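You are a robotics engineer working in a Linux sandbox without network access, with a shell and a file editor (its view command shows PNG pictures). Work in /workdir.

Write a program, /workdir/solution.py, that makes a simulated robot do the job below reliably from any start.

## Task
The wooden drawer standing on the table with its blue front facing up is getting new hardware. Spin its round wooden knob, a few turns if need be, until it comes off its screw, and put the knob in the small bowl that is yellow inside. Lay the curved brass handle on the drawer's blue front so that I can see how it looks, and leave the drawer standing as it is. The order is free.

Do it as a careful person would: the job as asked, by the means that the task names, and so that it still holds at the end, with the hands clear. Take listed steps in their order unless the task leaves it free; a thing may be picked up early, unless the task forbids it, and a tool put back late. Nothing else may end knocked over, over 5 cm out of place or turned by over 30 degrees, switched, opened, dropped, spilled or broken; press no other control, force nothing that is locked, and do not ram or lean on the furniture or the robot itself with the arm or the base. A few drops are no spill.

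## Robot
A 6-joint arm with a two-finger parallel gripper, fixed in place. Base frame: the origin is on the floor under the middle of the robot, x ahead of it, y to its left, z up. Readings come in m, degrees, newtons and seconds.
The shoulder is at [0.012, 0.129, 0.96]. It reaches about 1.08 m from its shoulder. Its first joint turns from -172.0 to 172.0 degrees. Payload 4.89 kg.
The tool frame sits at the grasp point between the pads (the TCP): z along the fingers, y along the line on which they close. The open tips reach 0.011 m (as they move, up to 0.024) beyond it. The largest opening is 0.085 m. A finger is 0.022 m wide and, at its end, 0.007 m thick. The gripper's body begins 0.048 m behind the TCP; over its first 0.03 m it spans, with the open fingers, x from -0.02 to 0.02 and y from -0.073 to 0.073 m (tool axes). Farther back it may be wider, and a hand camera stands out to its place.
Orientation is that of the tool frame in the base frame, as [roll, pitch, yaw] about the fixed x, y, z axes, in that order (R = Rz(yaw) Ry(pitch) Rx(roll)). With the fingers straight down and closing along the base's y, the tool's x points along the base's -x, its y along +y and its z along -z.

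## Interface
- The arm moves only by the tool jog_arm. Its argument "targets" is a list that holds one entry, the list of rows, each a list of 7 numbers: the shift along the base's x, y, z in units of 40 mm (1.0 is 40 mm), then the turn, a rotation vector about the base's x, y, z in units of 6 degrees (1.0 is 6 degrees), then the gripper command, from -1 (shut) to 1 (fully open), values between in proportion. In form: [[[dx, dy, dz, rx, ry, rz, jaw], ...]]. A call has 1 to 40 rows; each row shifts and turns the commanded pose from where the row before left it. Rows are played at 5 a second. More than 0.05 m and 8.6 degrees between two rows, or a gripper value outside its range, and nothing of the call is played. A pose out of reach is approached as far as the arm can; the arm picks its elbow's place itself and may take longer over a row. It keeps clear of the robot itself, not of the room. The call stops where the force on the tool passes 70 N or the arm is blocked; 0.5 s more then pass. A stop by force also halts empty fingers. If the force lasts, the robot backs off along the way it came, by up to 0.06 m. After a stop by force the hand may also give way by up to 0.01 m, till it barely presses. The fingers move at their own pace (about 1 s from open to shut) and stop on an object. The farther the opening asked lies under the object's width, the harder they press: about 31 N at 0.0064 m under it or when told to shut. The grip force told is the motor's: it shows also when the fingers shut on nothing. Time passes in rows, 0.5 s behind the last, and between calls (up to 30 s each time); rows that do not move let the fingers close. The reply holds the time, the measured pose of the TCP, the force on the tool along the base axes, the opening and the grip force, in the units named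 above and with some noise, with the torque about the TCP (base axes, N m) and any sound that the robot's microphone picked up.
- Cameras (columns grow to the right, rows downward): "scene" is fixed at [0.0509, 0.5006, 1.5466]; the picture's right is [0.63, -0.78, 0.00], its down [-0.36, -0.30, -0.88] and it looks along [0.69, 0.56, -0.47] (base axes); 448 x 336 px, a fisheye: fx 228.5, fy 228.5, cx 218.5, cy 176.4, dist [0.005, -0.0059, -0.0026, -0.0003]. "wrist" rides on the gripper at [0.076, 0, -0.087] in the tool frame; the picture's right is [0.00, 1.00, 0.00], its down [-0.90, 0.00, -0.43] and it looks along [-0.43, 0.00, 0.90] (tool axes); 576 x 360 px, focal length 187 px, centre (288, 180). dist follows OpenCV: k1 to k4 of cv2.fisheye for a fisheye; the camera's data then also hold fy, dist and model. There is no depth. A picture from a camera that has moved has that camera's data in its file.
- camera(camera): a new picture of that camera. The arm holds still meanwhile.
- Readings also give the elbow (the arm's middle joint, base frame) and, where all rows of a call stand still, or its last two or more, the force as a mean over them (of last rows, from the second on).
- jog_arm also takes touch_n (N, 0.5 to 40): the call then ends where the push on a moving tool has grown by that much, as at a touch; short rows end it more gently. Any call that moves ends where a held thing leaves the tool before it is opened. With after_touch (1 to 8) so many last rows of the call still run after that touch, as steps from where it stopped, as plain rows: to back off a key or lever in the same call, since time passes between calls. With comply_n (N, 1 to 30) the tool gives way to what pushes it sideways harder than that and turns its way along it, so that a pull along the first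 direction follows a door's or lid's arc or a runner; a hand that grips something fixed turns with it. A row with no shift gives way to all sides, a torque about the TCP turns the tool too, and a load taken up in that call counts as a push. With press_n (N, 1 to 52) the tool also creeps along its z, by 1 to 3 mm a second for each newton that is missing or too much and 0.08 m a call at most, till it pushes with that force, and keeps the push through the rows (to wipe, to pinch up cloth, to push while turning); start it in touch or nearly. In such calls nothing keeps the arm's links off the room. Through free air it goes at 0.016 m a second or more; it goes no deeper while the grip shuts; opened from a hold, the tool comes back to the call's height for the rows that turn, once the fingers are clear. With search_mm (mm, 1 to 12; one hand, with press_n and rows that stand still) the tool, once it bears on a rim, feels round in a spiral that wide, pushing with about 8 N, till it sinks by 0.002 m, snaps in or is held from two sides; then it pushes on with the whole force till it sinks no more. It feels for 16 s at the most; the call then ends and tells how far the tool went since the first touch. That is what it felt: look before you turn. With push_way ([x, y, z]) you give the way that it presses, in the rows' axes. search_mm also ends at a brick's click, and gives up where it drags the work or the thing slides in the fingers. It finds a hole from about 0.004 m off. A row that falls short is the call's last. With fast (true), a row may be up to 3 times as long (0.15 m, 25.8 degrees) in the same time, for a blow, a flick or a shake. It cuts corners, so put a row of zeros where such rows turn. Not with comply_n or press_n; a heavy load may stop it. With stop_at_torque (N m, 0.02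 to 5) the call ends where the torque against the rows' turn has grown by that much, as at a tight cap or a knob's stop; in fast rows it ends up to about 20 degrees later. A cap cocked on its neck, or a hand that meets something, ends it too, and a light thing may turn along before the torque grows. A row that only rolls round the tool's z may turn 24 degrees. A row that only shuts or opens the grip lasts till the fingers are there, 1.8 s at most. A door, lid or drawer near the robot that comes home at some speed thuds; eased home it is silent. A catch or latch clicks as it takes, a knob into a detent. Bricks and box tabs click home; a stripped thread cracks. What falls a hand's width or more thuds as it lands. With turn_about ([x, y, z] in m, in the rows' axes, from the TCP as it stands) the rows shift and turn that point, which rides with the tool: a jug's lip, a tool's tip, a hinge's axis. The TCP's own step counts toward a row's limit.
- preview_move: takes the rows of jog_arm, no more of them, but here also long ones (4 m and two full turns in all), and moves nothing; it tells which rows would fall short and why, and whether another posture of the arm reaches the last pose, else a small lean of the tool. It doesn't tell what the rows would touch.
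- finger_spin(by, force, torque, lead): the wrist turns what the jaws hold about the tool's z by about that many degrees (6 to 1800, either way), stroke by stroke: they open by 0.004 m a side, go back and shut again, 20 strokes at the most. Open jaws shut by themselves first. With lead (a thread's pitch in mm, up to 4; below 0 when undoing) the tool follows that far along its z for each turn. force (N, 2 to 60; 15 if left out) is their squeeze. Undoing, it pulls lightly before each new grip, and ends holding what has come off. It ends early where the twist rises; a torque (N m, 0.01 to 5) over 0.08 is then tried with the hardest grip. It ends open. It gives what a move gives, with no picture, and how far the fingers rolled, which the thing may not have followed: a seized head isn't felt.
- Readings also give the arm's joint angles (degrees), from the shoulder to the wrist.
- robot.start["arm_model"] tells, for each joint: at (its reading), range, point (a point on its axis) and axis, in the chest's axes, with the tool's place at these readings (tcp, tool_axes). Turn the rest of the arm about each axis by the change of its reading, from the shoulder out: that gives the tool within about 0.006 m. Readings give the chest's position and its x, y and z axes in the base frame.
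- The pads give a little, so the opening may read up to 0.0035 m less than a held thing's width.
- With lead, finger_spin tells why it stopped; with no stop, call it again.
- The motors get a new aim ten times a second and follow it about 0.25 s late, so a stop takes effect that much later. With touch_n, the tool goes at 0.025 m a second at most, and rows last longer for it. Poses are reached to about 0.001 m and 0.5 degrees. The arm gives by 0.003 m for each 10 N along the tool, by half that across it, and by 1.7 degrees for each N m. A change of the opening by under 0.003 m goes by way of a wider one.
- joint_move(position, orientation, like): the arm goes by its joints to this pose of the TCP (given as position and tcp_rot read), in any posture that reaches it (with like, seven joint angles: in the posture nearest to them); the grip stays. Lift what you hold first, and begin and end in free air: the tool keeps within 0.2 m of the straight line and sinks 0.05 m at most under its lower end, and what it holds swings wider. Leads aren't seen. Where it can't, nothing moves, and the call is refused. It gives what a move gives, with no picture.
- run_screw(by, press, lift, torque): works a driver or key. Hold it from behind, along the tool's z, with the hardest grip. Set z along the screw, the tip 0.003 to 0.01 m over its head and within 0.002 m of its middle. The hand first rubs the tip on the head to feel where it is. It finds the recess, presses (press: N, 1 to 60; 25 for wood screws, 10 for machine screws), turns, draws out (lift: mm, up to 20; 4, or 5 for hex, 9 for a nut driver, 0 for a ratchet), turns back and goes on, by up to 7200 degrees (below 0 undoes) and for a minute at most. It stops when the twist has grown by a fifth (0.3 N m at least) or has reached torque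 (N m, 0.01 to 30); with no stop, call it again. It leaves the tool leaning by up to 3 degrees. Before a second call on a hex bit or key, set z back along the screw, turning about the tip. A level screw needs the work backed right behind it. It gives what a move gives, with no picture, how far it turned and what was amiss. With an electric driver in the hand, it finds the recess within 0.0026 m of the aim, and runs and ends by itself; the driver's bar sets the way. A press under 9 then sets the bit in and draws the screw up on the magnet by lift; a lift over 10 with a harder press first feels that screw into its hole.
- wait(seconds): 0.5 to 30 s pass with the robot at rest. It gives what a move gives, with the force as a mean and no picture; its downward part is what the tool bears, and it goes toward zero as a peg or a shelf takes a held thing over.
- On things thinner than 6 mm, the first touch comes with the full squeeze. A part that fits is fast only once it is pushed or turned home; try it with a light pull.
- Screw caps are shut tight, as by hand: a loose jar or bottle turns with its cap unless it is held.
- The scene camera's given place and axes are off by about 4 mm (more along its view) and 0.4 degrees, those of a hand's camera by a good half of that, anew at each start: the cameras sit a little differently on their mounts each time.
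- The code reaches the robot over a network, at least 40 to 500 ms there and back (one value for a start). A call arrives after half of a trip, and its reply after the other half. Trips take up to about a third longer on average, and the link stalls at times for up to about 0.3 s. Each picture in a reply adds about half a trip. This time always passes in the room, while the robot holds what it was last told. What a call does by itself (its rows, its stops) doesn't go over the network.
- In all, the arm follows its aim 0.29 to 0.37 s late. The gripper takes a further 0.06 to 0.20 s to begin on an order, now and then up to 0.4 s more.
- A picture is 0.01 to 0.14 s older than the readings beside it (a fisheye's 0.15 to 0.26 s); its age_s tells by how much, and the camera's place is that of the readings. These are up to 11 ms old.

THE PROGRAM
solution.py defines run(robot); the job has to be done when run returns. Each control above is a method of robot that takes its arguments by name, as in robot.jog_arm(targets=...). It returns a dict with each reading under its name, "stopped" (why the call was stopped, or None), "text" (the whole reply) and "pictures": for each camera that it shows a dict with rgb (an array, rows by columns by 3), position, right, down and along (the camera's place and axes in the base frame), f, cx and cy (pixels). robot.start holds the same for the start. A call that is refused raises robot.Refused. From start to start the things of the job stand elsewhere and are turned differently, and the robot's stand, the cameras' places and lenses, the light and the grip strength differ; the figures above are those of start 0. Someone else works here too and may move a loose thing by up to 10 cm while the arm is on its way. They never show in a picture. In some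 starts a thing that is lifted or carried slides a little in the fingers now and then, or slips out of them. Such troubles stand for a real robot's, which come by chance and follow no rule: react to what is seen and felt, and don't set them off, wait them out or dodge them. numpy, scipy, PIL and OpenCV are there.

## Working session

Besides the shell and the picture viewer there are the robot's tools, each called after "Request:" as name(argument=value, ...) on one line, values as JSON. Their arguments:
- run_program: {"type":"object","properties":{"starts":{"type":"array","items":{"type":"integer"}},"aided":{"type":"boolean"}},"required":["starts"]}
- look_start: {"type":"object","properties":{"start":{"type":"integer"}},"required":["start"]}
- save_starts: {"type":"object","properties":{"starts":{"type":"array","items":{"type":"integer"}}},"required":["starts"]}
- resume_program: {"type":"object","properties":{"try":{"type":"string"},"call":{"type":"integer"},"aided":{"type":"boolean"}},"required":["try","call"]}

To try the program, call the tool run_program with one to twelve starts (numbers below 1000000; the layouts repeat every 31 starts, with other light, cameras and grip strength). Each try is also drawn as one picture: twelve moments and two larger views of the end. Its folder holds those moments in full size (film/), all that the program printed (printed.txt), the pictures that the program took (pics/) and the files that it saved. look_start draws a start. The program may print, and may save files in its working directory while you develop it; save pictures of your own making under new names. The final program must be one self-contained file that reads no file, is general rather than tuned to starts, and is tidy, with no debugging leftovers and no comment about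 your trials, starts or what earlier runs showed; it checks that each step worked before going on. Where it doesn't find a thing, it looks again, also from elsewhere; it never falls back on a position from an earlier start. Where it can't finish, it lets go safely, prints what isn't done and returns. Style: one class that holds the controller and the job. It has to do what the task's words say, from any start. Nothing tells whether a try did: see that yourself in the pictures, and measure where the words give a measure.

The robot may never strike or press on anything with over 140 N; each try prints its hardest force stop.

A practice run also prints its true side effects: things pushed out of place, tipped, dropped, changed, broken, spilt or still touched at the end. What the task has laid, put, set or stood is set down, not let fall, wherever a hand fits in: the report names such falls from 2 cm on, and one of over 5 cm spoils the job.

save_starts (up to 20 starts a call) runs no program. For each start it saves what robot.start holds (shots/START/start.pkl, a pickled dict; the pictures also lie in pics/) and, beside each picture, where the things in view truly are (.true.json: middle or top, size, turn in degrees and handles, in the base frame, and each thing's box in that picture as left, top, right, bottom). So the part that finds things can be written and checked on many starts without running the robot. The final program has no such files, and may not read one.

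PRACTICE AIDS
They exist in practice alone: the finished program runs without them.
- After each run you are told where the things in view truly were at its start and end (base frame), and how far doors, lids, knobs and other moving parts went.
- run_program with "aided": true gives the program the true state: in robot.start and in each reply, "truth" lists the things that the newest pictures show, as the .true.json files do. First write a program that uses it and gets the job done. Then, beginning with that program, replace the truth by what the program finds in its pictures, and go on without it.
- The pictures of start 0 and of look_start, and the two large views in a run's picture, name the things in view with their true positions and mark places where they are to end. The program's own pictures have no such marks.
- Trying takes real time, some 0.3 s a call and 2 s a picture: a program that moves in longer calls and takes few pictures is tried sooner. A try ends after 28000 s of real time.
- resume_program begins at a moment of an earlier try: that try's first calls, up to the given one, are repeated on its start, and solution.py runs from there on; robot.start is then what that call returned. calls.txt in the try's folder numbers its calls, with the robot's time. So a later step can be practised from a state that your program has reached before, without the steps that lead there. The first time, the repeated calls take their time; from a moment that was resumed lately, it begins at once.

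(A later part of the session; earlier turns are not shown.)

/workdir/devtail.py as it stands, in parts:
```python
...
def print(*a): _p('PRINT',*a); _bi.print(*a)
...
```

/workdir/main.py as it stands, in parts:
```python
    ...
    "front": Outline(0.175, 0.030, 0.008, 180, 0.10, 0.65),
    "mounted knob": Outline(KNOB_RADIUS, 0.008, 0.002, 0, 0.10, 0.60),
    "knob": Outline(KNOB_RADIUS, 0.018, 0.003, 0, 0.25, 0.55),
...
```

Request:
run_program(starts=[0,2,4,5,7,12,28], aided=true)

```text
start 0: the program ran to its end; ended at 95 s after 49 calls; force stops 0; side effects: none; picture: runs/017_start0/film.png
truly, at the start (base frame, m): dresser drawer middle [0.59, 0.607, 0.864], turned 147.0 degrees; old wooden knob middle [0.59, 0.607, 0.975], turned 147.0 degrees; small bowl middle [0.269, 0.868, 0.783], turned -93.0 degrees; curved brass handle middle [0.777, 0.38, 0.765], turned 154.0 degrees
truly, at the end (base frame, m): dresser drawer middle [0.59, 0.607, 0.864], turned 147.0 degrees; old wooden knob middle [0.59, 0.607, 0.975], turned 147.0 degrees; small bowl middle [0.269, 0.868, 0.783], turned -93.0 degrees; curved brass handle middle [0.574, 0.575, 0.965], turned 147.0 degrees
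MODE drag
index 2
Done: the knob is in the bowl.
Done: the handle lies on the drawer's front.

start 2: the program ran to its end; ended at 121 s after 53 calls; force stops 0; side effects: none; picture: runs/017_start2/film.png
truly, at the start (base frame, m): dresser drawer middle [0.657, 0.547, 0.864], turned -12.0 degrees; old wooden knob middle [0.657, 0.547, 0.975], turned -12.0 degrees; small bowl middle [0.336, 0.832, 0.783], turned 150.0 degrees; curved brass handle middle [0.84, 0.375, 0.765], turned 132.0 degrees
truly, at the end (base frame, m): dresser drawer middle [0.657, 0.547, 0.864], turned -12.0 degrees; old wooden knob middle [0.657, 0.547, 0.975], turned -12.0 degrees; small bowl middle [0.336, 0.832, 0.783], turned 150.0 degrees; curved brass handle middle [0.649, 0.519, 0.965], turned 169.0 degrees
MODE drag
index 9
Done: the knob is in the bowl.
Done: the handle lies on the drawer's front.

start 4: the program ran to its end; ended at 113 s after 53 calls; force stops 0; side effects: none; picture: runs/017_start4/film.png
truly, at the start (base frame, m): dresser drawer middle [0.721, 0.495, 0.864], turned -57.0 degrees; old wooden knob middle [0.721, 0.495, 0.975], turned -57.0 degrees; small bowl middle [0.256, 0.926, 0.783], turned 74.0 degrees; curved brass handle middle [0.888, 0.317, 0.765], turned -98.0 degrees
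truly, at the end (base frame, m): dresser drawer middle [0.721, 0.495, 0.864], turned -57.0 degrees; old wooden knob middle [0.721, 0.495, 0.975], turned -57.0 degrees; small bowl middle [0.256, 0.926, 0.783], turned 74.0 degrees; curved brass handle middle [0.694, 0.474, 0.965], turned 123.0 degrees
MODE drag
index 11
Done: the knob is in the bowl.
Done: the handle lies on the drawer's front.

start 5: the program ran to its end; ended at 365 s after 101 calls; force stops 0; side effects: none; picture: runs/017_start5/film.png
truly, at the start (base frame, m): dresser drawer middle [0.602, 0.486, 0.864], turned -134.0 degrees; old wooden knob middle [0.602, 0.486, 0.975], turned -134.0 degrees; small bowl middle [0.218, 0.906, 0.783], turned -4.0 degrees; curved brass handle middle [0.711, 0.364, 0.765], turned 105.0 degrees
truly, at the end (base frame, m): dresser drawer middle [0.6, 0.485, 0.864], turned -134.0 degrees; curved brass handle middle [0.71, 0.364, 0.765], turned 103.0 degrees; sanding block middle [0.99, 0.425, 0.775], turned 35.0 degrees; cross screwdriver middle [0.742, 0.672, 0.775], turned -35.0 degrees
MODE back
Not done: it was not seen that the knob is in the bowl.
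Not done: it was not seen that the handle lies on the drawer's front.

start 7: the program ran to its end; ended at 337 s after 105 calls; force stops 0; side effects: none; picture: runs/017_start7/film.png
truly, at the start (base frame, m): dresser drawer middle [0.587, 0.587, 0.864], turned -45.0 degrees; old wooden knob middle [0.587, 0.587, 0.975], turned -45.0 degrees; small bowl middle [0.281, 0.737, 0.783], turned 173.0 degrees; curved brass handle middle [0.808, 0.455, 0.765], turned 99.0 degrees
truly, at the end (base frame, m): dresser drawer middle [0.584, 0.586, 0.864], turned -45.0 degrees; small bowl middle [0.281, 0.737, 0.783], turned 173.0 degrees; curved brass handle middle [0.806, 0.456, 0.765], turned 98.0 degrees; cross screwdriver middle [0.778, 0.636, 0.775], turned -35.0 degrees; sanding block middle [1.025, 0.389, 0.775], turned 35.0 degrees
MODE back
Not done: it was not seen that the knob is in the bowl.
Not done: it was not seen that the handle lies on the drawer's front.

start 12: the program ran to its end; ended at 115 s after 55 calls; force stops 0; side effects: none; picture: runs/017_start12/film.png
truly, at the start (base frame, m): dresser drawer middle [0.628, 0.564, 0.864], turned -73.0 degrees; small bowl middle [0.346, 0.952, 0.783], turned -131.0 degrees; curved brass handle middle [0.847, 0.416, 0.765], turned -180.0 degrees
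truly, at the end (base frame, m): dresser drawer middle [0.628, 0.564, 0.864], turned -73.0 degrees; old wooden knob middle [0.628, 0.564, 0.975], turned -73.0 degrees; small bowl middle [0.346, 0.952, 0.783], turned -131.0 degrees; curved brass handle middle [0.593, 0.549, 0.965], turned 109.0 degrees
MODE drag
index 2
Done: the knob is in the bowl.
Done: the handle lies on the drawer's front.

start 28: the program ran to its end; ended at 113 s after 54 calls; force stops 0; side effects: none; picture: runs/017_start28/film.png
truly, at the start (base frame, m): dresser drawer middle [0.664, 0.585, 0.864], turned -33.0 degrees; small bowl middle [0.345, 0.837, 0.783], turned -12.0 degrees; curved brass handle middle [0.812, 0.391, 0.765], turned 60.0 degrees
truly, at the end (base frame, m): dresser drawer middle [0.664, 0.585, 0.864], turned -33.0 degrees; old wooden knob middle [0.664, 0.585, 0.975], turned -33.0 degrees; small bowl middle [0.345, 0.837, 0.783], turned -12.0 degrees; curved brass handle middle [0.648, 0.556, 0.965], turned 147.0 degrees
MODE drag
index 11
Done: the knob is in the bowl.
Done: the handle lies on the drawer's front.
```

```bash
cd /workdir; for s in 5 7; do grep -B6 -A12 "Not done: it was not seen that the knob" runs/017_start$s/trace.txt | sed -E "s/array|\(|\)|'err',//g" | cut -c1-210 | tail -13; echo; done; python3 - <<'EOF'
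import re,ast
s=open('main.py').read()
t=ast.parse(s)
names=[n.id for x in t.body if isinstance(x,ast.Assign) for n in x.targets if isinstance(n,ast.Name)]
names+=[n.name for n in ast.walk(t) if isinstance(n,ast.FunctionDef)]
print('unused:',[n for n in names if len(re.findall(r'\b'+n+r'\b',s))<2], 'lines',s.count('\n'))
EOF
```

```text
PRINT Not done: it was not seen that the knob is in the bowl.
46 jog_arm 40  t=260 [0.596, 0.5987, 1.0368] [-180.    1. -100.] q 44.5 -41.7 F [-0.7, -0.1, -0.9] w 0.0324 37.9  'LOAD', [  0.,   0., -15.], 1
47 jog_arm 29  t=266 [0.6628, 0.5511, 1.0573] [-180.    0.  122.] q 32.3 90.6 F [0.4, -1.1, 0.7] w 0.0324 37.5  'LOAD', [  0.,  -0., -15.], 1
48 jog_arm 11 5 t=270 [0.6629, 0.5486, 1.0046] [180.   0. 122.] q 42.9 90.8 F [-0.5, 1.2, -0.8] w 0.0324 37.3  'LOAD', [  0.,   0., -16.], 1
49 jog_arm 35 2 t=274 [0.663, 0.549, 0.9903] [180.   0. 122.] q 44.9 90.8 F [0.3, 0.0, 0.3] w 0.0324 37.9 ['stopped in row 17: the force on the tool changed by as much '] 'LOAD', [  0.,   0., -15.], 1
50 jog_arm 2  t=275 [0.6629, 0.549, 0.9903] [180.   0. 122.] q 44.9 90.8 F [-0.3, 0.2, 0.7] w 0.0324 38.5  'LOAD', [  0.,   0., -15.], 1
51 jog_arm 1  t=277 [0.6629, 0.549, 0.9903] [180.   0. 122.] q 44.9 90.8 F [-0.2, -0.6, -0.5] w 0.0445 0.0  
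52 jog_arm 9  t=280 [0.6623, 0.549, 1.0577] [180.   0. 122.] q 33.8 90.8 F [0.4, 1.3, 0.8] w 0.0445 0.1  
53 jog_arm 15  t=284 [0.571, 0.458, 1.1467] [ 180.   12. -138.] q 72.1 -11.8 F [0.3, 0.9, 0.4] w 0.0445 0.1  
54 jog_arm 1  t=285 [0.571, 0.458, 1.1468] [ 180.   12. -138.] q 72.1 -11.8 F [-0.2, 0.5, 0.2] w 0.0845 0.0  
55 camera #18
   fit front [0.5991 0.4838 0.96  ] 45.1 score 0.88  [-0.9, -1.2], -134.0
56 jog_arm 7  t=288 [0.6836, 0.3449, 0.9977] [-180.    8. -151.] q 80.3 -11.4 F [0.4, -0.3, -0.4] w 0.0845 0.1  

PRINT Not done: it was not seen that the knob is in the bowl.
46 jog_arm 40  t=241 [0.5141, 0.6498, 1.0547] [180.  -0. 128.] q 43.9 97.2 F [-0.3, 0.6, 0.2] w 0.0324 42.5  'LOAD', [ -0.,   0., -16.], 1
47 jog_arm 1  t=242 [0.5232, 0.6478, 1.0579] [-180.    0.  128.] q 41.1 96.6 F [-0.5, 0.3, -1.1] w 0.0324 43.2  'LOAD', [ -0.,   0., -15.], 1
48 jog_arm 11 5 t=244 [0.5235, 0.6482, 1.0051] [-180.    0.  128.] q 49.0 96.7 F [0.3, -0.1, 0.1] w 0.0324 42.6  'LOAD', [ -0.,  -0., -15.], 1
49 jog_arm 36 2 t=249 [0.5239, 0.6497, 0.99] [-180.    0.  128.] q 50.5 96.7 F [0.1, 0.8, -0.2] w 0.0324 43.3 ['stopped in row 17: the force on the tool changed by as much '] 'LOAD', [  0.,   0., -15.], 1
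50 jog_arm 2  t=250 [0.5239, 0.6497, 0.99] [-180.    0.  128.] q 50.5 96.7 F [0.2, 0.9, 0.1] w 0.0324 42.6  'LOAD', [  0.,   0., -15.], 1
51 jog_arm 1  t=251 [0.5239, 0.6497, 0.99] [-180.    0.  128.] q 50.5 96.7 F [0.5, -0.5, 0.1] w 0.0449 0.1  
52 jog_arm 9  t=253 [0.5231, 0.649, 1.0572] [-180.    0.  128.] q 40.9 96.7 F [0.1, -0.6, 0.2] w 0.0449 0.0  
53 jog_arm 15  t=257 [0.5598, 0.5563, 1.1477] [ 180.   12. -132.] q 58.8 -11.0 F [0.3, 0.0, -0.3] w 0.0449 0.0  
54 jog_arm 1  t=259 [0.5596, 0.5564, 1.1478] [ 180.   12. -132.] q 58.8 -11.0 F [0.5, -0.2, 0.7] w 0.0848 0.1  
55 camera #18
   fit front [0.5821 0.5834 0.96  ] 134.9 score 0.90  [-1.9, -2.6], -45.0
56 jog_arm 11  t=262 [0.8113, 0.3354, 0.9954] [-180.    8. -156.] q 54.1 -9.8 F [0.5, -0.4, -1.0] w 0.0848 0.1  

unused: ['__init__'] lines 859
```

```bash
cd /workdir && sed -n '/moving and gripping/,$p' main.py
```

```text
    # ------------------------------------------------------------------ moving and gripping

    def jog(self, steps, **options):
        """Play rows at the present opening; False if the robot cut them short."""
        jaw = 2 * self.opening / FULL_OPENING - 1
        rows = [[*map(float, step), jaw] for step in steps]
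        for first in range(0, len(rows), 40):
            self.state = self.robot.jog_arm(targets=[rows[first:first + 40]], **options)
            if self.state["stopped"] or "out of reach" in self.state["text"]:
                return False
        return True

    def move(self, *waypoints, step=0.03, **options):
        path = interpolate([self.pose, *waypoints], step)
        rotations = rotation_of(path)
        turns = (rotations[1:] * rotations[:-1].inv()).as_rotvec(degrees=True)
        return self.jog(np.c_[np.diff(path[:, :3], axis=0) / 0.04, turns / 6], **options)

    def travel(self, goal):
        """Go to a pose through free air; False if the way is barred or the load is lost."""
        route = None if goal is None else self.plan(goal)
        if route is None:
            return False
        self.move(*route, step=0.012 if self.load else 0.035)
        return not self.load_is_lost() and np.linalg.norm(self.pose[:3] - goal[:3]) < 0.01

    def settle(self, goal, tolerance):
        """Take up the play of the joints until the TCP stands on the goal."""
        for _ in range(4):
            if np.linalg.norm(self.pose[:3] - goal[:3]) < tolerance:
                break
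            self.move(goal)

    def lower(self, goal):
        """Feel the way down to the goal; how far over it the touch came (infinite if none)."""
        if self.move(raised(goal, 0.016), step=0.005, touch_n=5):
            self.settle(raised(goal, 0.016), 0.0015)
        for force in (2, 4, 6):
            if self.load_is_lost() or self.move(raised(goal, -0.018), step=0.001, touch_n=force):
                return np.inf
            if self.pose[2] - goal[2] < 0.006:
                break
        return self.pose[2] - goal[2]

    def rise_to(self, z):
        self.move(self.lifted(self.pose, z), step=0.008)
        self.load_is_lost()

    def set_opening(self, opening):
        if opening != self.opening:
            self.opening = opening
            self.jog(np.zeros((1, 6)))

    def take(self, thing):
        """Shut the fingers; True if they hold something as wide as the thing."""
        self.set_opening(0.0)
        self.jog(np.zeros((2, 6)))
        self.load, self.taken_at = thing, self.pose
        return not self.load_is_lost()

    def forget_load(self):
        """The load has left the hand: it is to be looked for from here."""
        self.known[self.load] = Fit(self.pose[:3], 0.0, 0.0)
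        self.load = None

    def load_is_lost(self):
        if self.load is None:
            return False
        if self.state["stopped"]:
            self.jog(np.zeros((2, 6)))
        narrowest, widest = HELD_WIDTHS[self.load]
        if narrowest < self.state["grip_width"] < widest and self.state["grip_force"] > 4:
            return False
        print(f"The {self.load} is not in the fingers; looking for it.")
        self.forget_load()
        return True

    def let_go(self):
        self.forget_load()
        self.set_opening(self.state["grip_width"] + 0.012)

    def set_down(self, goal, leeway, feel=True):
        """Lower the load until it bears within a leeway (or just to the goal), let go and rise."""
        there = self.lower(goal) < leeway if feel else self.move(goal, step=0.005, touch_n=3)
        there = there and self.load is not None and not self.load_is_lost()
        if there:
            self.let_go()
        self.rise_to(goal[2] + HOVER)
        return there

    def give_back(self):
        """Set a load that can't be delivered down where it was taken up."""
        if self.load and self.travel(self.lifted(self.taken_at, self.taken_at[2] + HOVER)):
            self.set_down(self.taken_at, HOVER)

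    def hover_over(self, thing, plan_grip):
        """Hover until a close look shows a loose thing where it was expected."""
        for _ in range(5):
            before = self.known[thing]
            grip = plan_grip(before)
            self.set_opening(PINCH_OPENING[thing])
            if grip is None or not self.travel(self.lifted(grip, grip[2] + HOVER)):
                return False
            if self.clearance(self.pose[None], 0.07)[0] > 0.005:
                self.set_opening(0.07)
            self.look()
            fit = self.see(thing, before.point, before.point[2], 0.14)
            if fit is None:
                return False
            self.known[thing] = fit
            if agree(fit, before):
                return True
        return False

    def pinch(self, thing, plan_grip):
        """Take a loose thing between the fingertips, which feel for what it lies on."""
        grip = plan_grip(self.known[thing]) if self.hover_over(thing, plan_grip) else None
        if grip is None:
            return False
        self.set_opening(PINCH_OPENING[thing])
        if not self.travel(raised(grip, 0.04)):
            return False
        if self.lower(grip) < 0.009:
            self.move(raised(self.pose, 0.0005))
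            if self.take(thing):
                return True
        self.set_opening(PINCH_OPENING[thing])
        self.rise_to(grip[2] + HOVER)
        return False

    # ------------------------------------------------------------------ seeing

    def look(self):
        picture = dict(self.robot.camera(camera="wrist")["pictures"]["wrist"])
        picture["position"] = picture["position"] - rotation_of(self.pose).apply(self.camera_error)
        self.picture = picture

    def visible(self, z):
        """Pixels in which neither the hand nor the drawer hides the plane at height z."""
        half = self.state["grip_width"] / 2
        tip = FINGER_REACH - 0.013 * (2 * half / FULL_OPENING) ** 3
        parts = [list(product((-0.02, 0.02), (-0.04, 0.04), [-0.052]))]
        for side in (-1, 1):
            parts.append(list(product((-0.011, 0.011), side * np.array([half, half + 0.008]),
                                      (tip, tip - 0.04))))
            linkage = (half, tip - 0.04), (half + 0.022, tip - 0.04), (0.008, -0.06), (0.075, -0.06)
            parts.append([(x, side * y, z) for x in (-0.016, 0.016) for y, z in linkage])
        if self.load == "knob":
            parts.append(list(product((-0.014, 0.014), (-0.014, 0.014), (0.0, 0.03))))
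        pose = self.pose
        solids = [pose[:3] + rotation_of(pose).apply(part) for part in parts]
        if self.drawer is not None and z < FRONT_Z - 0.01:
            solids.append(self.drawer_points())
        hidden = np.zeros(self.picture["rgb"].shape[:2], np.uint8)
        for solid in solids:
            solid = solid[(solid - self.picture["position"]) @ self.picture["along"] > 0.01]
            if len(solid) > 2:
                pixels = project(self.picture, solid).astype(np.int32)
                cv2.fillConvexPoly(hidden, cv2.convexHull(pixels), 1)
        return 1 - cv2.dilate(hidden, np.ones((11, 11), np.uint8)).astype(np.float32)

    def drawer_points(self):
        grid = np.array(list(product(*[np.linspace(-1, 1, 9)] * 3)))
        half_height = (FRONT_Z - TABLE_Z) / 2
        turn = Rotation.from_euler("z", self.drawer.yaw, degrees=True)
        return (at_height(self.drawer.point, TABLE_Z + half_height)
                + turn.apply(grid * [*FRONT_HALF, half_height]))

    def off_front(self, points):
        """How far points lie outside the front's outline, seen from above."""
        offsets, yaw = points - self.drawer.point, self.drawer.yaw
        return outline_distance("front", offsets @ heading(yaw), offsets @ heading(yaw + 90))

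    def see(self, kind, near, z, span):
        """The thing in the newest picture, within a span of a place, or None."""
        colour = likeness(self.picture["rgb"], kind, self.knob_colour)
        fit = match(self.picture, colour, self.visible(z), kind, at_height(near, z), span)
        return fit if fit.score >= OUTLINES[kind].good else None

    def look_from(self, pose):
        """Take a picture from a pose; False if the arm didn't get there."""
        if not self.travel(pose):
            return False
        if self.load is None:
            self.set_opening(FULL_OPENING)
        self.look()
        return True

    def view_of(self, point, distance, lean):
        return self.upright_pose(point, distance, FULL_OPENING, lean)

    def find_drawer(self):
        """Pan until the blue front shows; note the bowl and the handle if they show too."""
        first = self.azimuth(self.pose)
        for turn in (0, 35, -35, 70, -70, 105, -105):
            place = at_height(self.shoulder + WORK_RADIUS * heading(first + turn), FRONT_Z)
            if abs(first + turn) > 120 or not self.look_from(self.view_of(place, 0.30, lean=20)):
                continue
            self.drawer = self.see("front", place, FRONT_Z, 0.55)
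            if self.drawer is not None and self.check_drawer():
                for thing in ("bowl", "handle"):
                    z = TABLE_Z + SEEN_HEIGHT[thing]
                    self.known[thing] = self.see(thing, self.drawer.point, z, 0.6)
                return True
        return False

    def check_drawer(self):
        """Take the front's place anew; with a load, first from low down and crosswise to it."""
        middle, yaw, _ = self.drawer
        views = [self.view_of(middle, 0.19, lean=12), self.view_of(middle, 0.28, lean=20)]
        if self.load:
            leans = np.outer([0, 6, 12], heading(self.azimuth(middle)))
            low = self.aim(middle, TRAVEL_Z - FRONT_Z, (yaw + 90, yaw - 90), leans)
            views.insert(0, self.choose(low, np.linalg.norm(low[:, 3:5], axis=1), self.opening))
        for view in views:
            if self.look_from(view):
                fit = self.see("front", middle, FRONT_Z, 0.16)
                if fit is not None:
                    self.drawer = fit
                    return True
        return False

    def search_places(self, last):
        """Where to look: where a thing was last known, then on and around the drawer."""
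        middle, yaw, outward = self.drawer.point, self.drawer.yaw, self.azimuth(self.drawer.point)
        near = [middle + along * heading(yaw) + across * heading(yaw + 90)
                for along, across in ((0, 0), (0.26, 0), (-0.26, 0), (0, 0.17), (0, -0.17))]
        far = [middle + way * side * heading(outward + 90) + out * heading(outward)
               for side, out in ((0.35, 0), (0.3, 0.2), (0.6, 0)) for way in (-1, 1)]
        if last is None:
            return far + near
        return [last.point] + sorted(near + far, key=lambda place: apart(place, last.point))

    def spot(self, thing, place, distance, span):
        """Look for a loose thing around a place, on the front or the table, whichever is there."""
        on_front = self.off_front(place) < 0
        level = FRONT_Z if on_front else TABLE_Z
        if not self.look_from(self.view_of(at_height(place, level), distance, lean=8)):
            return None
        fit = self.see(thing, place, level + SEEN_HEIGHT[thing], span)
        return fit if fit is not None and (self.off_front(fit.point) < 0) == on_front else None

    def find(self, thing):
        """Search for a loose thing; what shows off to the side gets a second, closer look."""
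        load = self.load
        for place in self.search_places(self.known[thing]):
            fit = self.spot(thing, place, 0.24, 0.3)
            if fit is not None and apart(fit.point, place) > 0.04:
                fit = self.spot(thing, fit.point, 0.18, 0.12)
            if fit is not None:
                self.known[thing] = fit
                return True
            if self.load != load:
                break
        return False

    # ------------------------------------------------------------------ the knob

    def locate_mounted_knob(self):
        """The knob's axis, seen from two opposite sides, which also tells the camera's error."""
        self.set_opening(FULL_OPENING)
        azimuth = self.azimuth(self.drawer.point)
        patch = np.array(list(product(*[np.linspace(-0.01, 0.01, 9)] * 2, [0.0])))
        terms, seen, colours = [], [], []
        for yaw in (azimuth + 80, azimuth - 100):
            pose = np.r_[self.drawer.point[:2], 0, 0, 0, yaw]
            if not self.travel(self.lifted(pose, KNOB_HEAD_Z + 0.058)):
                return None
            self.look()
            fit = self.see("mounted knob", self.drawer.point, KNOB_HEAD_Z, 0.02)
            if fit is None:
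                return None
            terms.append(np.c_[np.eye(2), rotation_of(self.pose).as_matrix()[:2, :2]])
            seen.append(fit.point[:2])
            columns, rows = project(self.picture, fit.point + patch).astype(int).T
            colours.append(np.median(self.picture["rgb"][rows, columns], axis=0))
        x, y, *error = np.linalg.solve(np.vstack(terms), np.concatenate(seen))
        if np.hypot(*error) > 0.009:
            return None
        self.camera_error[:2] += error
        self.knob_colour = np.mean(colours, axis=0)
        return np.array([x, y, KNOB_HEAD_Z])

    def spin(self):
        """Undo the knob between the fingers; True once it has come off and is held."""
        for force in (20, 20, 20, 20, 40, 40, 40):
            self.state = self.robot.finger_spin(by=-1080, force=force, torque=0.3,
                                                lead=-KNOB_PITCH_MM)
            if self.state["stopped"]:
                return "come off" in self.state["stopped"]
        return False

    def unscrew_knob(self):
        """Spin the knob off its screw and lift it a little; else see anew where it is."""
        knob = self.locate_mounted_knob()
        if knob is not None:
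            grip = np.r_[knob[:2], FRONT_Z + FINGER_REACH + 0.004, 0, 0, self.pose[5]]
            self.set_opening(0.06)
            self.move(raised(grip, 0.034))
            if self.move(grip, step=0.005, touch_n=4):
                self.settle(grip, 0.0007)
                self.look()
                fit = self.see("mounted knob", knob, KNOB_HEAD_Z, 0.012)
                if fit is not None and apart(fit.point, knob) < 0.005 and self.spin():
                    self.knob_is_on = False
                    self.take("knob")
                    self.taken_at = grip + np.r_[0.09 * heading(self.drawer.yaw), 0, 0, 0]
                    self.rise_to(grip[2] + 0.038)
                    return
            self.set_opening(0.06)
            self.rise_to(grip[2] + 0.06)
        if self.check_drawer() and self.knob_colour is not None:
            self.known["knob"] = self.drawer
            self.knob_is_on = self.find("knob") and self.knob_is_at_screw()

    def knob_is_at_screw(self):
        return apart(self.known["knob"].point, self.drawer.point) < 0.02

    def knob_is_in_bowl(self):
        return self.find("bowl") and bool(
            self.see("knob in bowl", self.known["bowl"].point, KNOB_IN_BOWL_Z, 0.021))

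    def knob_grip(self, fit):
        """A pose that pinches a loose knob, as upright as its surroundings allow."""
        leans = [np.zeros(3)] + [lean * heading(way)
                                 for lean in range(5, 46, 5) for way in range(0, 360, 20)]
        poses = self.aim(fit.point, FINGER_REACH - SEEN_HEIGHT["knob"], range(0, 360, 20), leans)
        off_middle = np.pad(0.008 * rotation_of(poses).apply([1, 0, 0])[:, :2], ((0, 0), (0, 4)))
        costs = np.linalg.norm(poses[:, 3:5], axis=1)
        return self.choose(np.vstack([poses, poses + off_middle, poses - off_middle]),
                           np.r_[costs, costs + 20, costs + 20], PINCH_OPENING["knob"],
                           fit.point[2] - SEEN_HEIGHT["knob"], 0.04)

    def bowl_pose(self):
        """A pose that holds the knob in the bowl, and by how much the arm has to stay higher."""
        for higher in (0.0, 0.018, 0.036):
            place = at_height(self.known["bowl"].point, KNOB_IN_BOWL_Z + higher)
            pose = self.upright_pose(place, KNOB_BEYOND_TCP, 0.045, floor=BOWL_RIM_Z, hover=HOVER)
            if pose is not None:
                break
        return pose, higher

    def put_knob_in_bowl(self):
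        """Carry the knob over the bowl and, if the bowl is still there, set it on its floor."""
        expected, bowl = self.known["bowl"], None
        goal, higher = self.bowl_pose()
        if goal is not None and self.travel(self.lifted(goal, goal[2] + HOVER)):
            self.look()
            bowl = self.see("bowl", expected.point, BOWL_RIM_Z, 0.15)
        if bowl is None:
            if self.load:
                self.find("bowl")
            return
        self.known["bowl"] = bowl
        if agree(bowl, expected):
            goal[:2] += (bowl.point - expected.point)[:2]
            self.set_down(goal, 0.022, feel=not higher)

    def do_knob(self):
        """Unscrew the knob and put it in the bowl; True once it is seen to lie there."""
        if self.known["bowl"] is None and not self.find("bowl"):
            return False
        for _ in range(ROUNDS):
            if self.load:
                self.put_knob_in_bowl()
            elif self.knob_is_on:
                self.unscrew_knob()
            elif self.knob_is_in_bowl():
                return True
            elif not self.find("knob") or self.knob_grip(self.known["knob"]) is None:
                return False
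            elif self.pinch("knob", self.knob_grip):
                self.rise_to(self.pose[2] + 0.04)
        return False

    # ------------------------------------------------------------------ the handle

    def arch_points(self, fit):
        return fit.point + ARCH @ np.array([heading(fit.yaw), heading(fit.yaw + 90)])

    def bar_grip(self, fit):
        """A pose that pinches the handle's bar, as near its middle and as upright as can be."""
        points = self.arch_points(fit)
        poses, costs = [], []
        for index in range(1, len(points) - 1):
            yaw = bearing(points[index + 1] - points[index - 1])
            along, across = heading(yaw), heading(yaw + 90)
            leans = [pitch * along + roll * across
                     for pitch in range(-36, 37, 4) for roll in range(-12, 13, 4)]
            options = self.aim(points[index], FINGER_REACH - BAR_RADIUS, (yaw, yaw + 180), leans)
            poses.append(options)
            costs.append(abs(options[:, 3:5] @ along[:2]) + 3 * abs(options[:, 3:5] @ across[:2])
                         + 25 * (index - len(points) // 2) ** 2)
        return self.choose(np.vstack(poses), np.concatenate(costs), PINCH_OPENING["handle"],
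                           fit.point[2] - BAR_RADIUS, 0.04)

    def pick_handle(self):
        """Lift the handle by its middle; held nearer an end, draw it to a freer place instead."""
        if not self.pinch("handle", self.bar_grip):
            return
        pose, handle = self.pose, self.known["handle"]
        tips = pose[:3] + rotation_of(pose).apply([0, 0, FINGER_REACH - BAR_RADIUS])
        if abs((tips - handle.point) @ heading(handle.yaw)) > 0.03 and pose[2] < FRONT_Z:
            shifts = np.array([0.07 * heading(way) for way in range(0, 360, 15)])
            places = handle.point + shifts
            spread = abs(np.linalg.norm((places - self.shoulder)[:, :2], axis=1) - WORK_RADIUS)
            costs = 1000 * (spread - 2 * np.minimum(self.off_front(places), 0.13))
            self.forget_load()
            goal = self.choose(pose + np.pad(shifts, ((0, 0), (0, 3))), costs, 0.012, TABLE_Z)
            if goal is not None:
                self.move(raised(goal, 0.001), step=0.005, touch_n=10)
            self.set_opening(PINCH_OPENING["handle"])
        self.rise_to(pose[2] + HOVER)

    def laying_pose(self):
        """The grip, carried over so that the handle lies along the front, bowed round the screw."""
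        handle, grip = self.known["handle"], self.taken_at
        offset = BAR_TO_SCREW - HALF_ARCH[0, 1] + (0.012 if self.knob_is_on else 0.0)
        skews = np.arange(0, 360, 30)
        poses = []
        for yaw in self.drawer.yaw + skews:
            turn = Rotation.from_euler("z", yaw - handle.yaw, degrees=True)
            middle = at_height(self.drawer.point, FRONT_Z + BAR_RADIUS) + offset * heading(yaw + 90)
            poses.append(self.aim(middle + turn.apply(grip[:3] - handle.point), 0.0,
                                  [grip[5] + yaw - handle.yaw], [turn.apply([*grip[3:5], 0])])[0])
        return self.choose(np.array(poses), 100 * abs(np.sin(np.radians(skews))), 0.022,
                           FRONT_Z + KNOB_HEIGHT, 0.03)

    def lay_handle(self):
        """Lay the held handle on the front, after a fresh look at it; True if it was set down."""
        goal = self.laying_pose() if self.check_drawer() and self.load else None
        return (goal is not None and self.travel(self.lifted(goal, goal[2] + 0.06))
                and self.set_down(goal, 0.04))

    def handle_is_on_front(self):
        handle = self.known["handle"]
        return handle.point[2] > FRONT_Z and self.off_front(self.arch_points(handle)).max() < -0.003

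    def do_handle(self):
        """Lay the handle on the front; True once it is seen to lie wholly on it."""
        self.check_drawer()
        laid = False
        for _ in range(ROUNDS):
            if self.load:
                laid = self.lay_handle()
            elif not self.find("handle"):
                return False
            elif laid and self.handle_is_on_front():
                return True
            elif self.bar_grip(self.known["handle"]) is None:
                return self.handle_is_on_front()
            else:
                self.pick_handle()
        return self.load is None and self.find("handle") and self.handle_is_on_front()

    # ------------------------------------------------------------------ the job

    def run(self):
        if not self.find_drawer():
            print("Not done: the drawer was not found, so nothing was moved.")
            return
        for step, result in ((self.do_knob, "the knob is in the bowl"),
                             (self.do_handle, "the handle lies on the drawer's front")):
            try:
                done = self.load is None and step()
            except self.robot.Refused as refusal:
                print(f"The robot refused a call: {refusal}")
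                done = False
            print(f"Done: {result}." if done else f"Not done: it was not seen that {result}.")
            self.give_back()


def run(robot):
    DrawerJob(robot).run()
```

```bash
cd /workdir && sed -i 's/"mounted knob": Outline(KNOB_RADIUS, 0.008, 0.002, 0, 0.10, 0.60)/"mounted knob": Outline(KNOB_RADIUS, 0.008, 0.002, 0, 0.10, 0.50)/' main.py && grep -n '"mounted knob": Outline' main.py && cp main.py solution.py && python3 -c "import solution" && grep -n -i -E "truth|pickle|open\(|debug|trial" solution.py; awk 'length>100' solution.py; md5sum solution.py
```

```text
60:    "mounted knob": Outline(KNOB_RADIUS, 0.008, 0.002, 0, 0.10, 0.50),
005c20c6783c76b7bd32415148879da4  solution.py
```

Request:
run_program(starts=[1000,1001,1002,1003,1004,1005,1006,1007,1008,1009,1010,1011])

```text
start 1000: the program ran to its end; ended at 312 s after 77 calls; force stops 0; side effects: dresser drawer/cap on the floor; picture: runs/018_start1000/film.png
truly, at the start (base frame, m): dresser drawer middle [0.622, 0.527, 0.864], turned -74.0 degrees; old wooden knob middle [0.622, 0.527, 0.975], turned -74.0 degrees; small bowl middle [0.349, 0.946, 0.783], turned 98.0 degrees; curved brass handle middle [0.916, 0.218, 0.765], turned 55.0 degrees
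truly, at the end (base frame, m): dresser drawer middle [0.619, 0.527, 0.864], turned -74.0 degrees; old wooden knob middle [0.278, 0.344, 0.015], turned 95.0 degrees; small bowl middle [0.349, 0.946, 0.783], turned 98.0 degrees; curved brass handle middle [0.599, 0.523, 0.965], turned 106.0 degrees
The knob is not in the fingers; looking for it.
Not done: it was not seen that the knob is in the bowl.
Done: the handle lies on the drawer's front.

start 1001: the program ran to its end; ended at 315 s after 60 calls; force stops 0; side effects: none; picture: runs/018_start1001/film.png
truly, at the start (base frame, m): dresser drawer middle [0.613, 0.487, 0.864], turned 71.0 degrees; old wooden knob middle [0.613, 0.487, 0.975], turned 71.0 degrees; small bowl middle [0.319, 0.696, 0.783], turned -5.0 degrees; curved brass handle middle [0.798, 0.38, 0.765], turned 55.0 degrees
truly, at the end (base frame, m): dresser drawer middle [0.613, 0.487, 0.864], turned 71.0 degrees; old wooden knob middle [0.32, 0.695, 0.782], turned 18.0 degrees; small bowl middle [0.319, 0.697, 0.783], turned -5.0 degrees; curved brass handle middle [0.631, 0.478, 0.965], turned -108.0 degrees
Done: the knob is in the bowl.
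Done: the handle lies on the drawer's front.

start 1002: the program ran to its end; ended at 318 s after 58 calls; force stops 0; side effects: none; picture: runs/018_start1002/film.png
truly, at the start (base frame, m): dresser drawer middle [0.611, 0.571, 0.864], turned 124.0 degrees; old wooden knob middle [0.611, 0.571, 0.975], turned 124.0 degrees; small bowl middle [0.419, 0.795, 0.783], turned 116.0 degrees; curved brass handle middle [0.813, 0.283, 0.765], turned -70.0 degrees
truly, at the end (base frame, m): dresser drawer middle [0.611, 0.572, 0.864], turned 124.0 degrees; old wooden knob middle [0.417, 0.793, 0.782], turned 57.0 degrees; small bowl middle [0.419, 0.795, 0.783], turned 116.0 degrees; curved brass handle middle [0.594, 0.558, 0.965], turned 124.0 degrees
Done: the knob is in the bowl.
Done: the handle lies on the drawer's front.

start 1003: the program ran to its end; ended at 327 s after 69 calls; force stops 0; side effects: none; picture: runs/018_start1003/film.png
truly, at the start (base frame, m): dresser drawer middle [0.471, 0.733, 0.864], turned 148.0 degrees; old wooden knob middle [0.471, 0.733, 0.975], turned 148.0 degrees; small bowl middle [0.301, 0.964, 0.783], turned -111.0 degrees; curved brass handle middle [0.744, 0.473, 0.765], turned -49.0 degrees
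truly, at the end (base frame, m): dresser drawer middle [0.471, 0.733, 0.864], turned 148.0 degrees; old wooden knob middle [0.294, 0.967, 0.781], turned 65.0 degrees; small bowl middle [0.301, 0.964, 0.783], turned -111.0 degrees; curved brass handle middle [0.46, 0.713, 0.965], turned 148.0 degrees
Done: the knob is in the bowl.
Done: the handle lies on the drawer's front.

start 1004: the program ran to its end; ended at 309 s after 62 calls; force stops 0; side effects: none; picture: runs/018_start1004/film.png
truly, at the start (base frame, m): dresser drawer middle [0.628, 0.564, 0.864], turned -73.0 degrees; small bowl middle [0.346, 0.952, 0.783], turned -131.0 degrees
truly, at the end (base frame, m): dresser drawer middle [0.627, 0.564, 0.864], turned -73.0 degrees; old wooden knob middle [0.35, 0.955, 0.782], turned -126.0 degrees; small bowl middle [0.346, 0.952, 0.783], turned -131.0 degrees; curved brass handle middle [0.609, 0.561, 0.965], turned 107.0 degrees
Done: the knob is in the bowl.
Done: the handle lies on the drawer's front.

start 1005: the program ran to its end; ended at 310 s after 59 calls; force stops 0; side effects: none; picture: runs/018_start1005/film.png
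truly, at the start (base frame, m): dresser drawer middle [0.598, 0.549, 0.864], turned -113.0 degrees; old wooden knob middle [0.598, 0.549, 0.975], turned -113.0 degrees; small bowl middle [0.457, 0.695, 0.783], turned -51.0 degrees; curved brass handle middle [0.911, 0.26, 0.765], turned -19.0 degrees
truly, at the end (base frame, m): dresser drawer middle [0.598, 0.549, 0.864], turned -113.0 degrees; old wooden knob middle [0.458, 0.692, 0.782], turned -177.0 degrees; small bowl middle [0.458, 0.695, 0.783], turned -51.0 degrees; curved brass handle middle [0.615, 0.541, 0.965], turned -113.0 degrees
Done: the knob is in the bowl.
Done: the handle lies on the drawer's front.

start 1006: the program ran to its end; ended at 304 s after 59 calls; force stops 0; side effects: none; picture: runs/018_start1006/film.png
truly, at the start (base frame, m): dresser drawer middle [0.624, 0.573, 0.864], turned -30.0 degrees; old wooden knob middle [0.624, 0.573, 0.975], turned -30.0 degrees; small bowl middle [0.442, 0.781, 0.783], turned 100.0 degrees
truly, at the end (base frame, m): dresser drawer middle [0.624, 0.573, 0.864], turned -30.0 degrees; old wooden knob middle [0.441, 0.779, 0.782], turned -91.0 degrees; small bowl middle [0.442, 0.781, 0.783], turned 99.0 degrees; curved brass handle middle [0.631, 0.588, 0.965], turned -30.0 degrees
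Done: the knob is in the bowl.
Done: the handle lies on the drawer's front.

start 1007: the program ran to its end; ended at 296 s after 58 calls; force stops 0; side effects: none; picture: runs/018_start1007/film.png
truly, at the start (base frame, m): dresser drawer middle [0.526, 0.58, 0.864], turned -142.0 degrees; old wooden knob middle [0.526, 0.58, 0.975], turned -142.0 degrees; small bowl middle [0.284, 0.696, 0.783], turned -54.0 degrees; curved brass handle middle [0.743, 0.416, 0.765], turned -73.0 degrees
truly, at the end (base frame, m): dresser drawer middle [0.525, 0.58, 0.864], turned -142.0 degrees; old wooden knob middle [0.283, 0.696, 0.782], turned 157.0 degrees; small bowl middle [0.284, 0.696, 0.783], turned -54.0 degrees; curved brass handle middle [0.536, 0.562, 0.965], turned -141.0 degrees
Done: the knob is in the bowl.
Done: the handle lies on the drawer's front.

start 1008: the program ran to its end; ended at 316 s after 63 calls; force stops 0; side effects: none; picture: runs/018_start1008/film.png
truly, at the start (base frame, m): dresser drawer middle [0.633, 0.463, 0.864], turned 56.0 degrees; small bowl middle [0.3, 0.873, 0.783], turned -39.0 degrees; curved brass handle middle [0.792, 0.324, 0.765], turned -96.0 degrees
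truly, at the end (base frame, m): dresser drawer middle [0.632, 0.463, 0.864], turned 56.0 degrees; old wooden knob middle [0.3, 0.871, 0.782], turned 15.0 degrees; small bowl middle [0.3, 0.873, 0.783], turned -39.0 degrees; curved brass handle middle [0.647, 0.45, 0.965], turned -123.0 degrees
Done: the knob is in the bowl.
Done: the handle lies on the drawer's front.

start 1009: the program ran to its end; ended at 330 s after 66 calls; force stops 0; side effects: none; picture: runs/018_start1009/film.png
truly, at the start (base frame, m): dresser drawer middle [0.687, 0.552, 0.864], turned -92.0 degrees; old wooden knob middle [0.687, 0.552, 0.975], turned -93.0 degrees; small bowl middle [0.407, 0.957, 0.783], turned -78.0 degrees
truly, at the end (base frame, m): dresser drawer middle [0.686, 0.552, 0.864], turned -93.0 degrees; old wooden knob middle [0.4, 0.948, 0.78], turned -164.0 degrees; small bowl middle [0.407, 0.957, 0.783], turned -78.0 degrees; curved brass handle middle [0.668, 0.555, 0.965], turned 87.0 degrees
Done: the knob is in the bowl.
Done: the handle lies on the drawer's front.

start 1010: the program ran to its end; ended at 298 s after 61 calls; force stops 0; side effects: none; picture: runs/018_start1010/film.png
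truly, at the start (base frame, m): dresser drawer middle [0.607, 0.542, 0.864], turned -125.0 degrees; small bowl middle [0.427, 0.669, 0.783], turned -16.0 degrees
truly, at the end (base frame, m): dresser drawer middle [0.606, 0.542, 0.864], turned -125.0 degrees; old wooden knob middle [0.427, 0.668, 0.782], turned 166.0 degrees; small bowl middle [0.427, 0.669, 0.783], turned -16.0 degrees; curved brass handle middle [0.591, 0.557, 0.965], turned 55.0 degrees
Done: the knob is in the bowl.
Done: the handle lies on the drawer's front.

start 1011: the program ran to its end; ended at 363 s after 81 calls; force stops 0; side effects: none; picture: runs/018_start1011/film.png
truly, at the start (base frame, m): dresser drawer middle [0.586, 0.582, 0.864], turned -44.0 degrees; old wooden knob middle [0.586, 0.582, 0.975], turned -44.0 degrees; small bowl middle [0.218, 0.972, 0.783], turned -109.0 degrees; curved brass handle middle [0.878, 0.327, 0.765], turned -41.0 degrees
truly, at the end (base frame, m): dresser drawer middle [0.586, 0.582, 0.864], turned -44.0 degrees; old wooden knob middle [0.215, 0.977, 0.781], turned -3.0 degrees; small bowl middle [0.218, 0.972, 0.783], turned -109.0 degrees; curved brass handle middle [0.57, 0.571, 0.965], turned 135.0 degrees
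The knob is not in the fingers; looking for it.
Done: the knob is in the bowl.
Done: the handle lies on the drawer's front.
```

```bash
cd /workdir && md5sum solution.py main.py && wc -l solution.py && ls runs | tail -20 && ls runs/018_start1000 && cat runs/018_start1000/printed.txt
```

```text
005c20c6783c76b7bd32415148879da4  solution.py
005c20c6783c76b7bd32415148879da4  main.py
859 solution.py
016_start43
017_start0
017_start12
017_start2
017_start28
017_start4
017_start5
017_start7
018_start1000
018_start1001
018_start1002
018_start1003
018_start1004
018_start1005
018_start1006
018_start1007
018_start1008
018_start1009
018_start1010
018_start1011
calls.txt
film
film.png
pics
printed.txt
solution.py
The knob is not in the fingers; looking for it.
Not done: it was not seen that the knob is in the bowl.
Done: the handle lies on the drawer's front.
```

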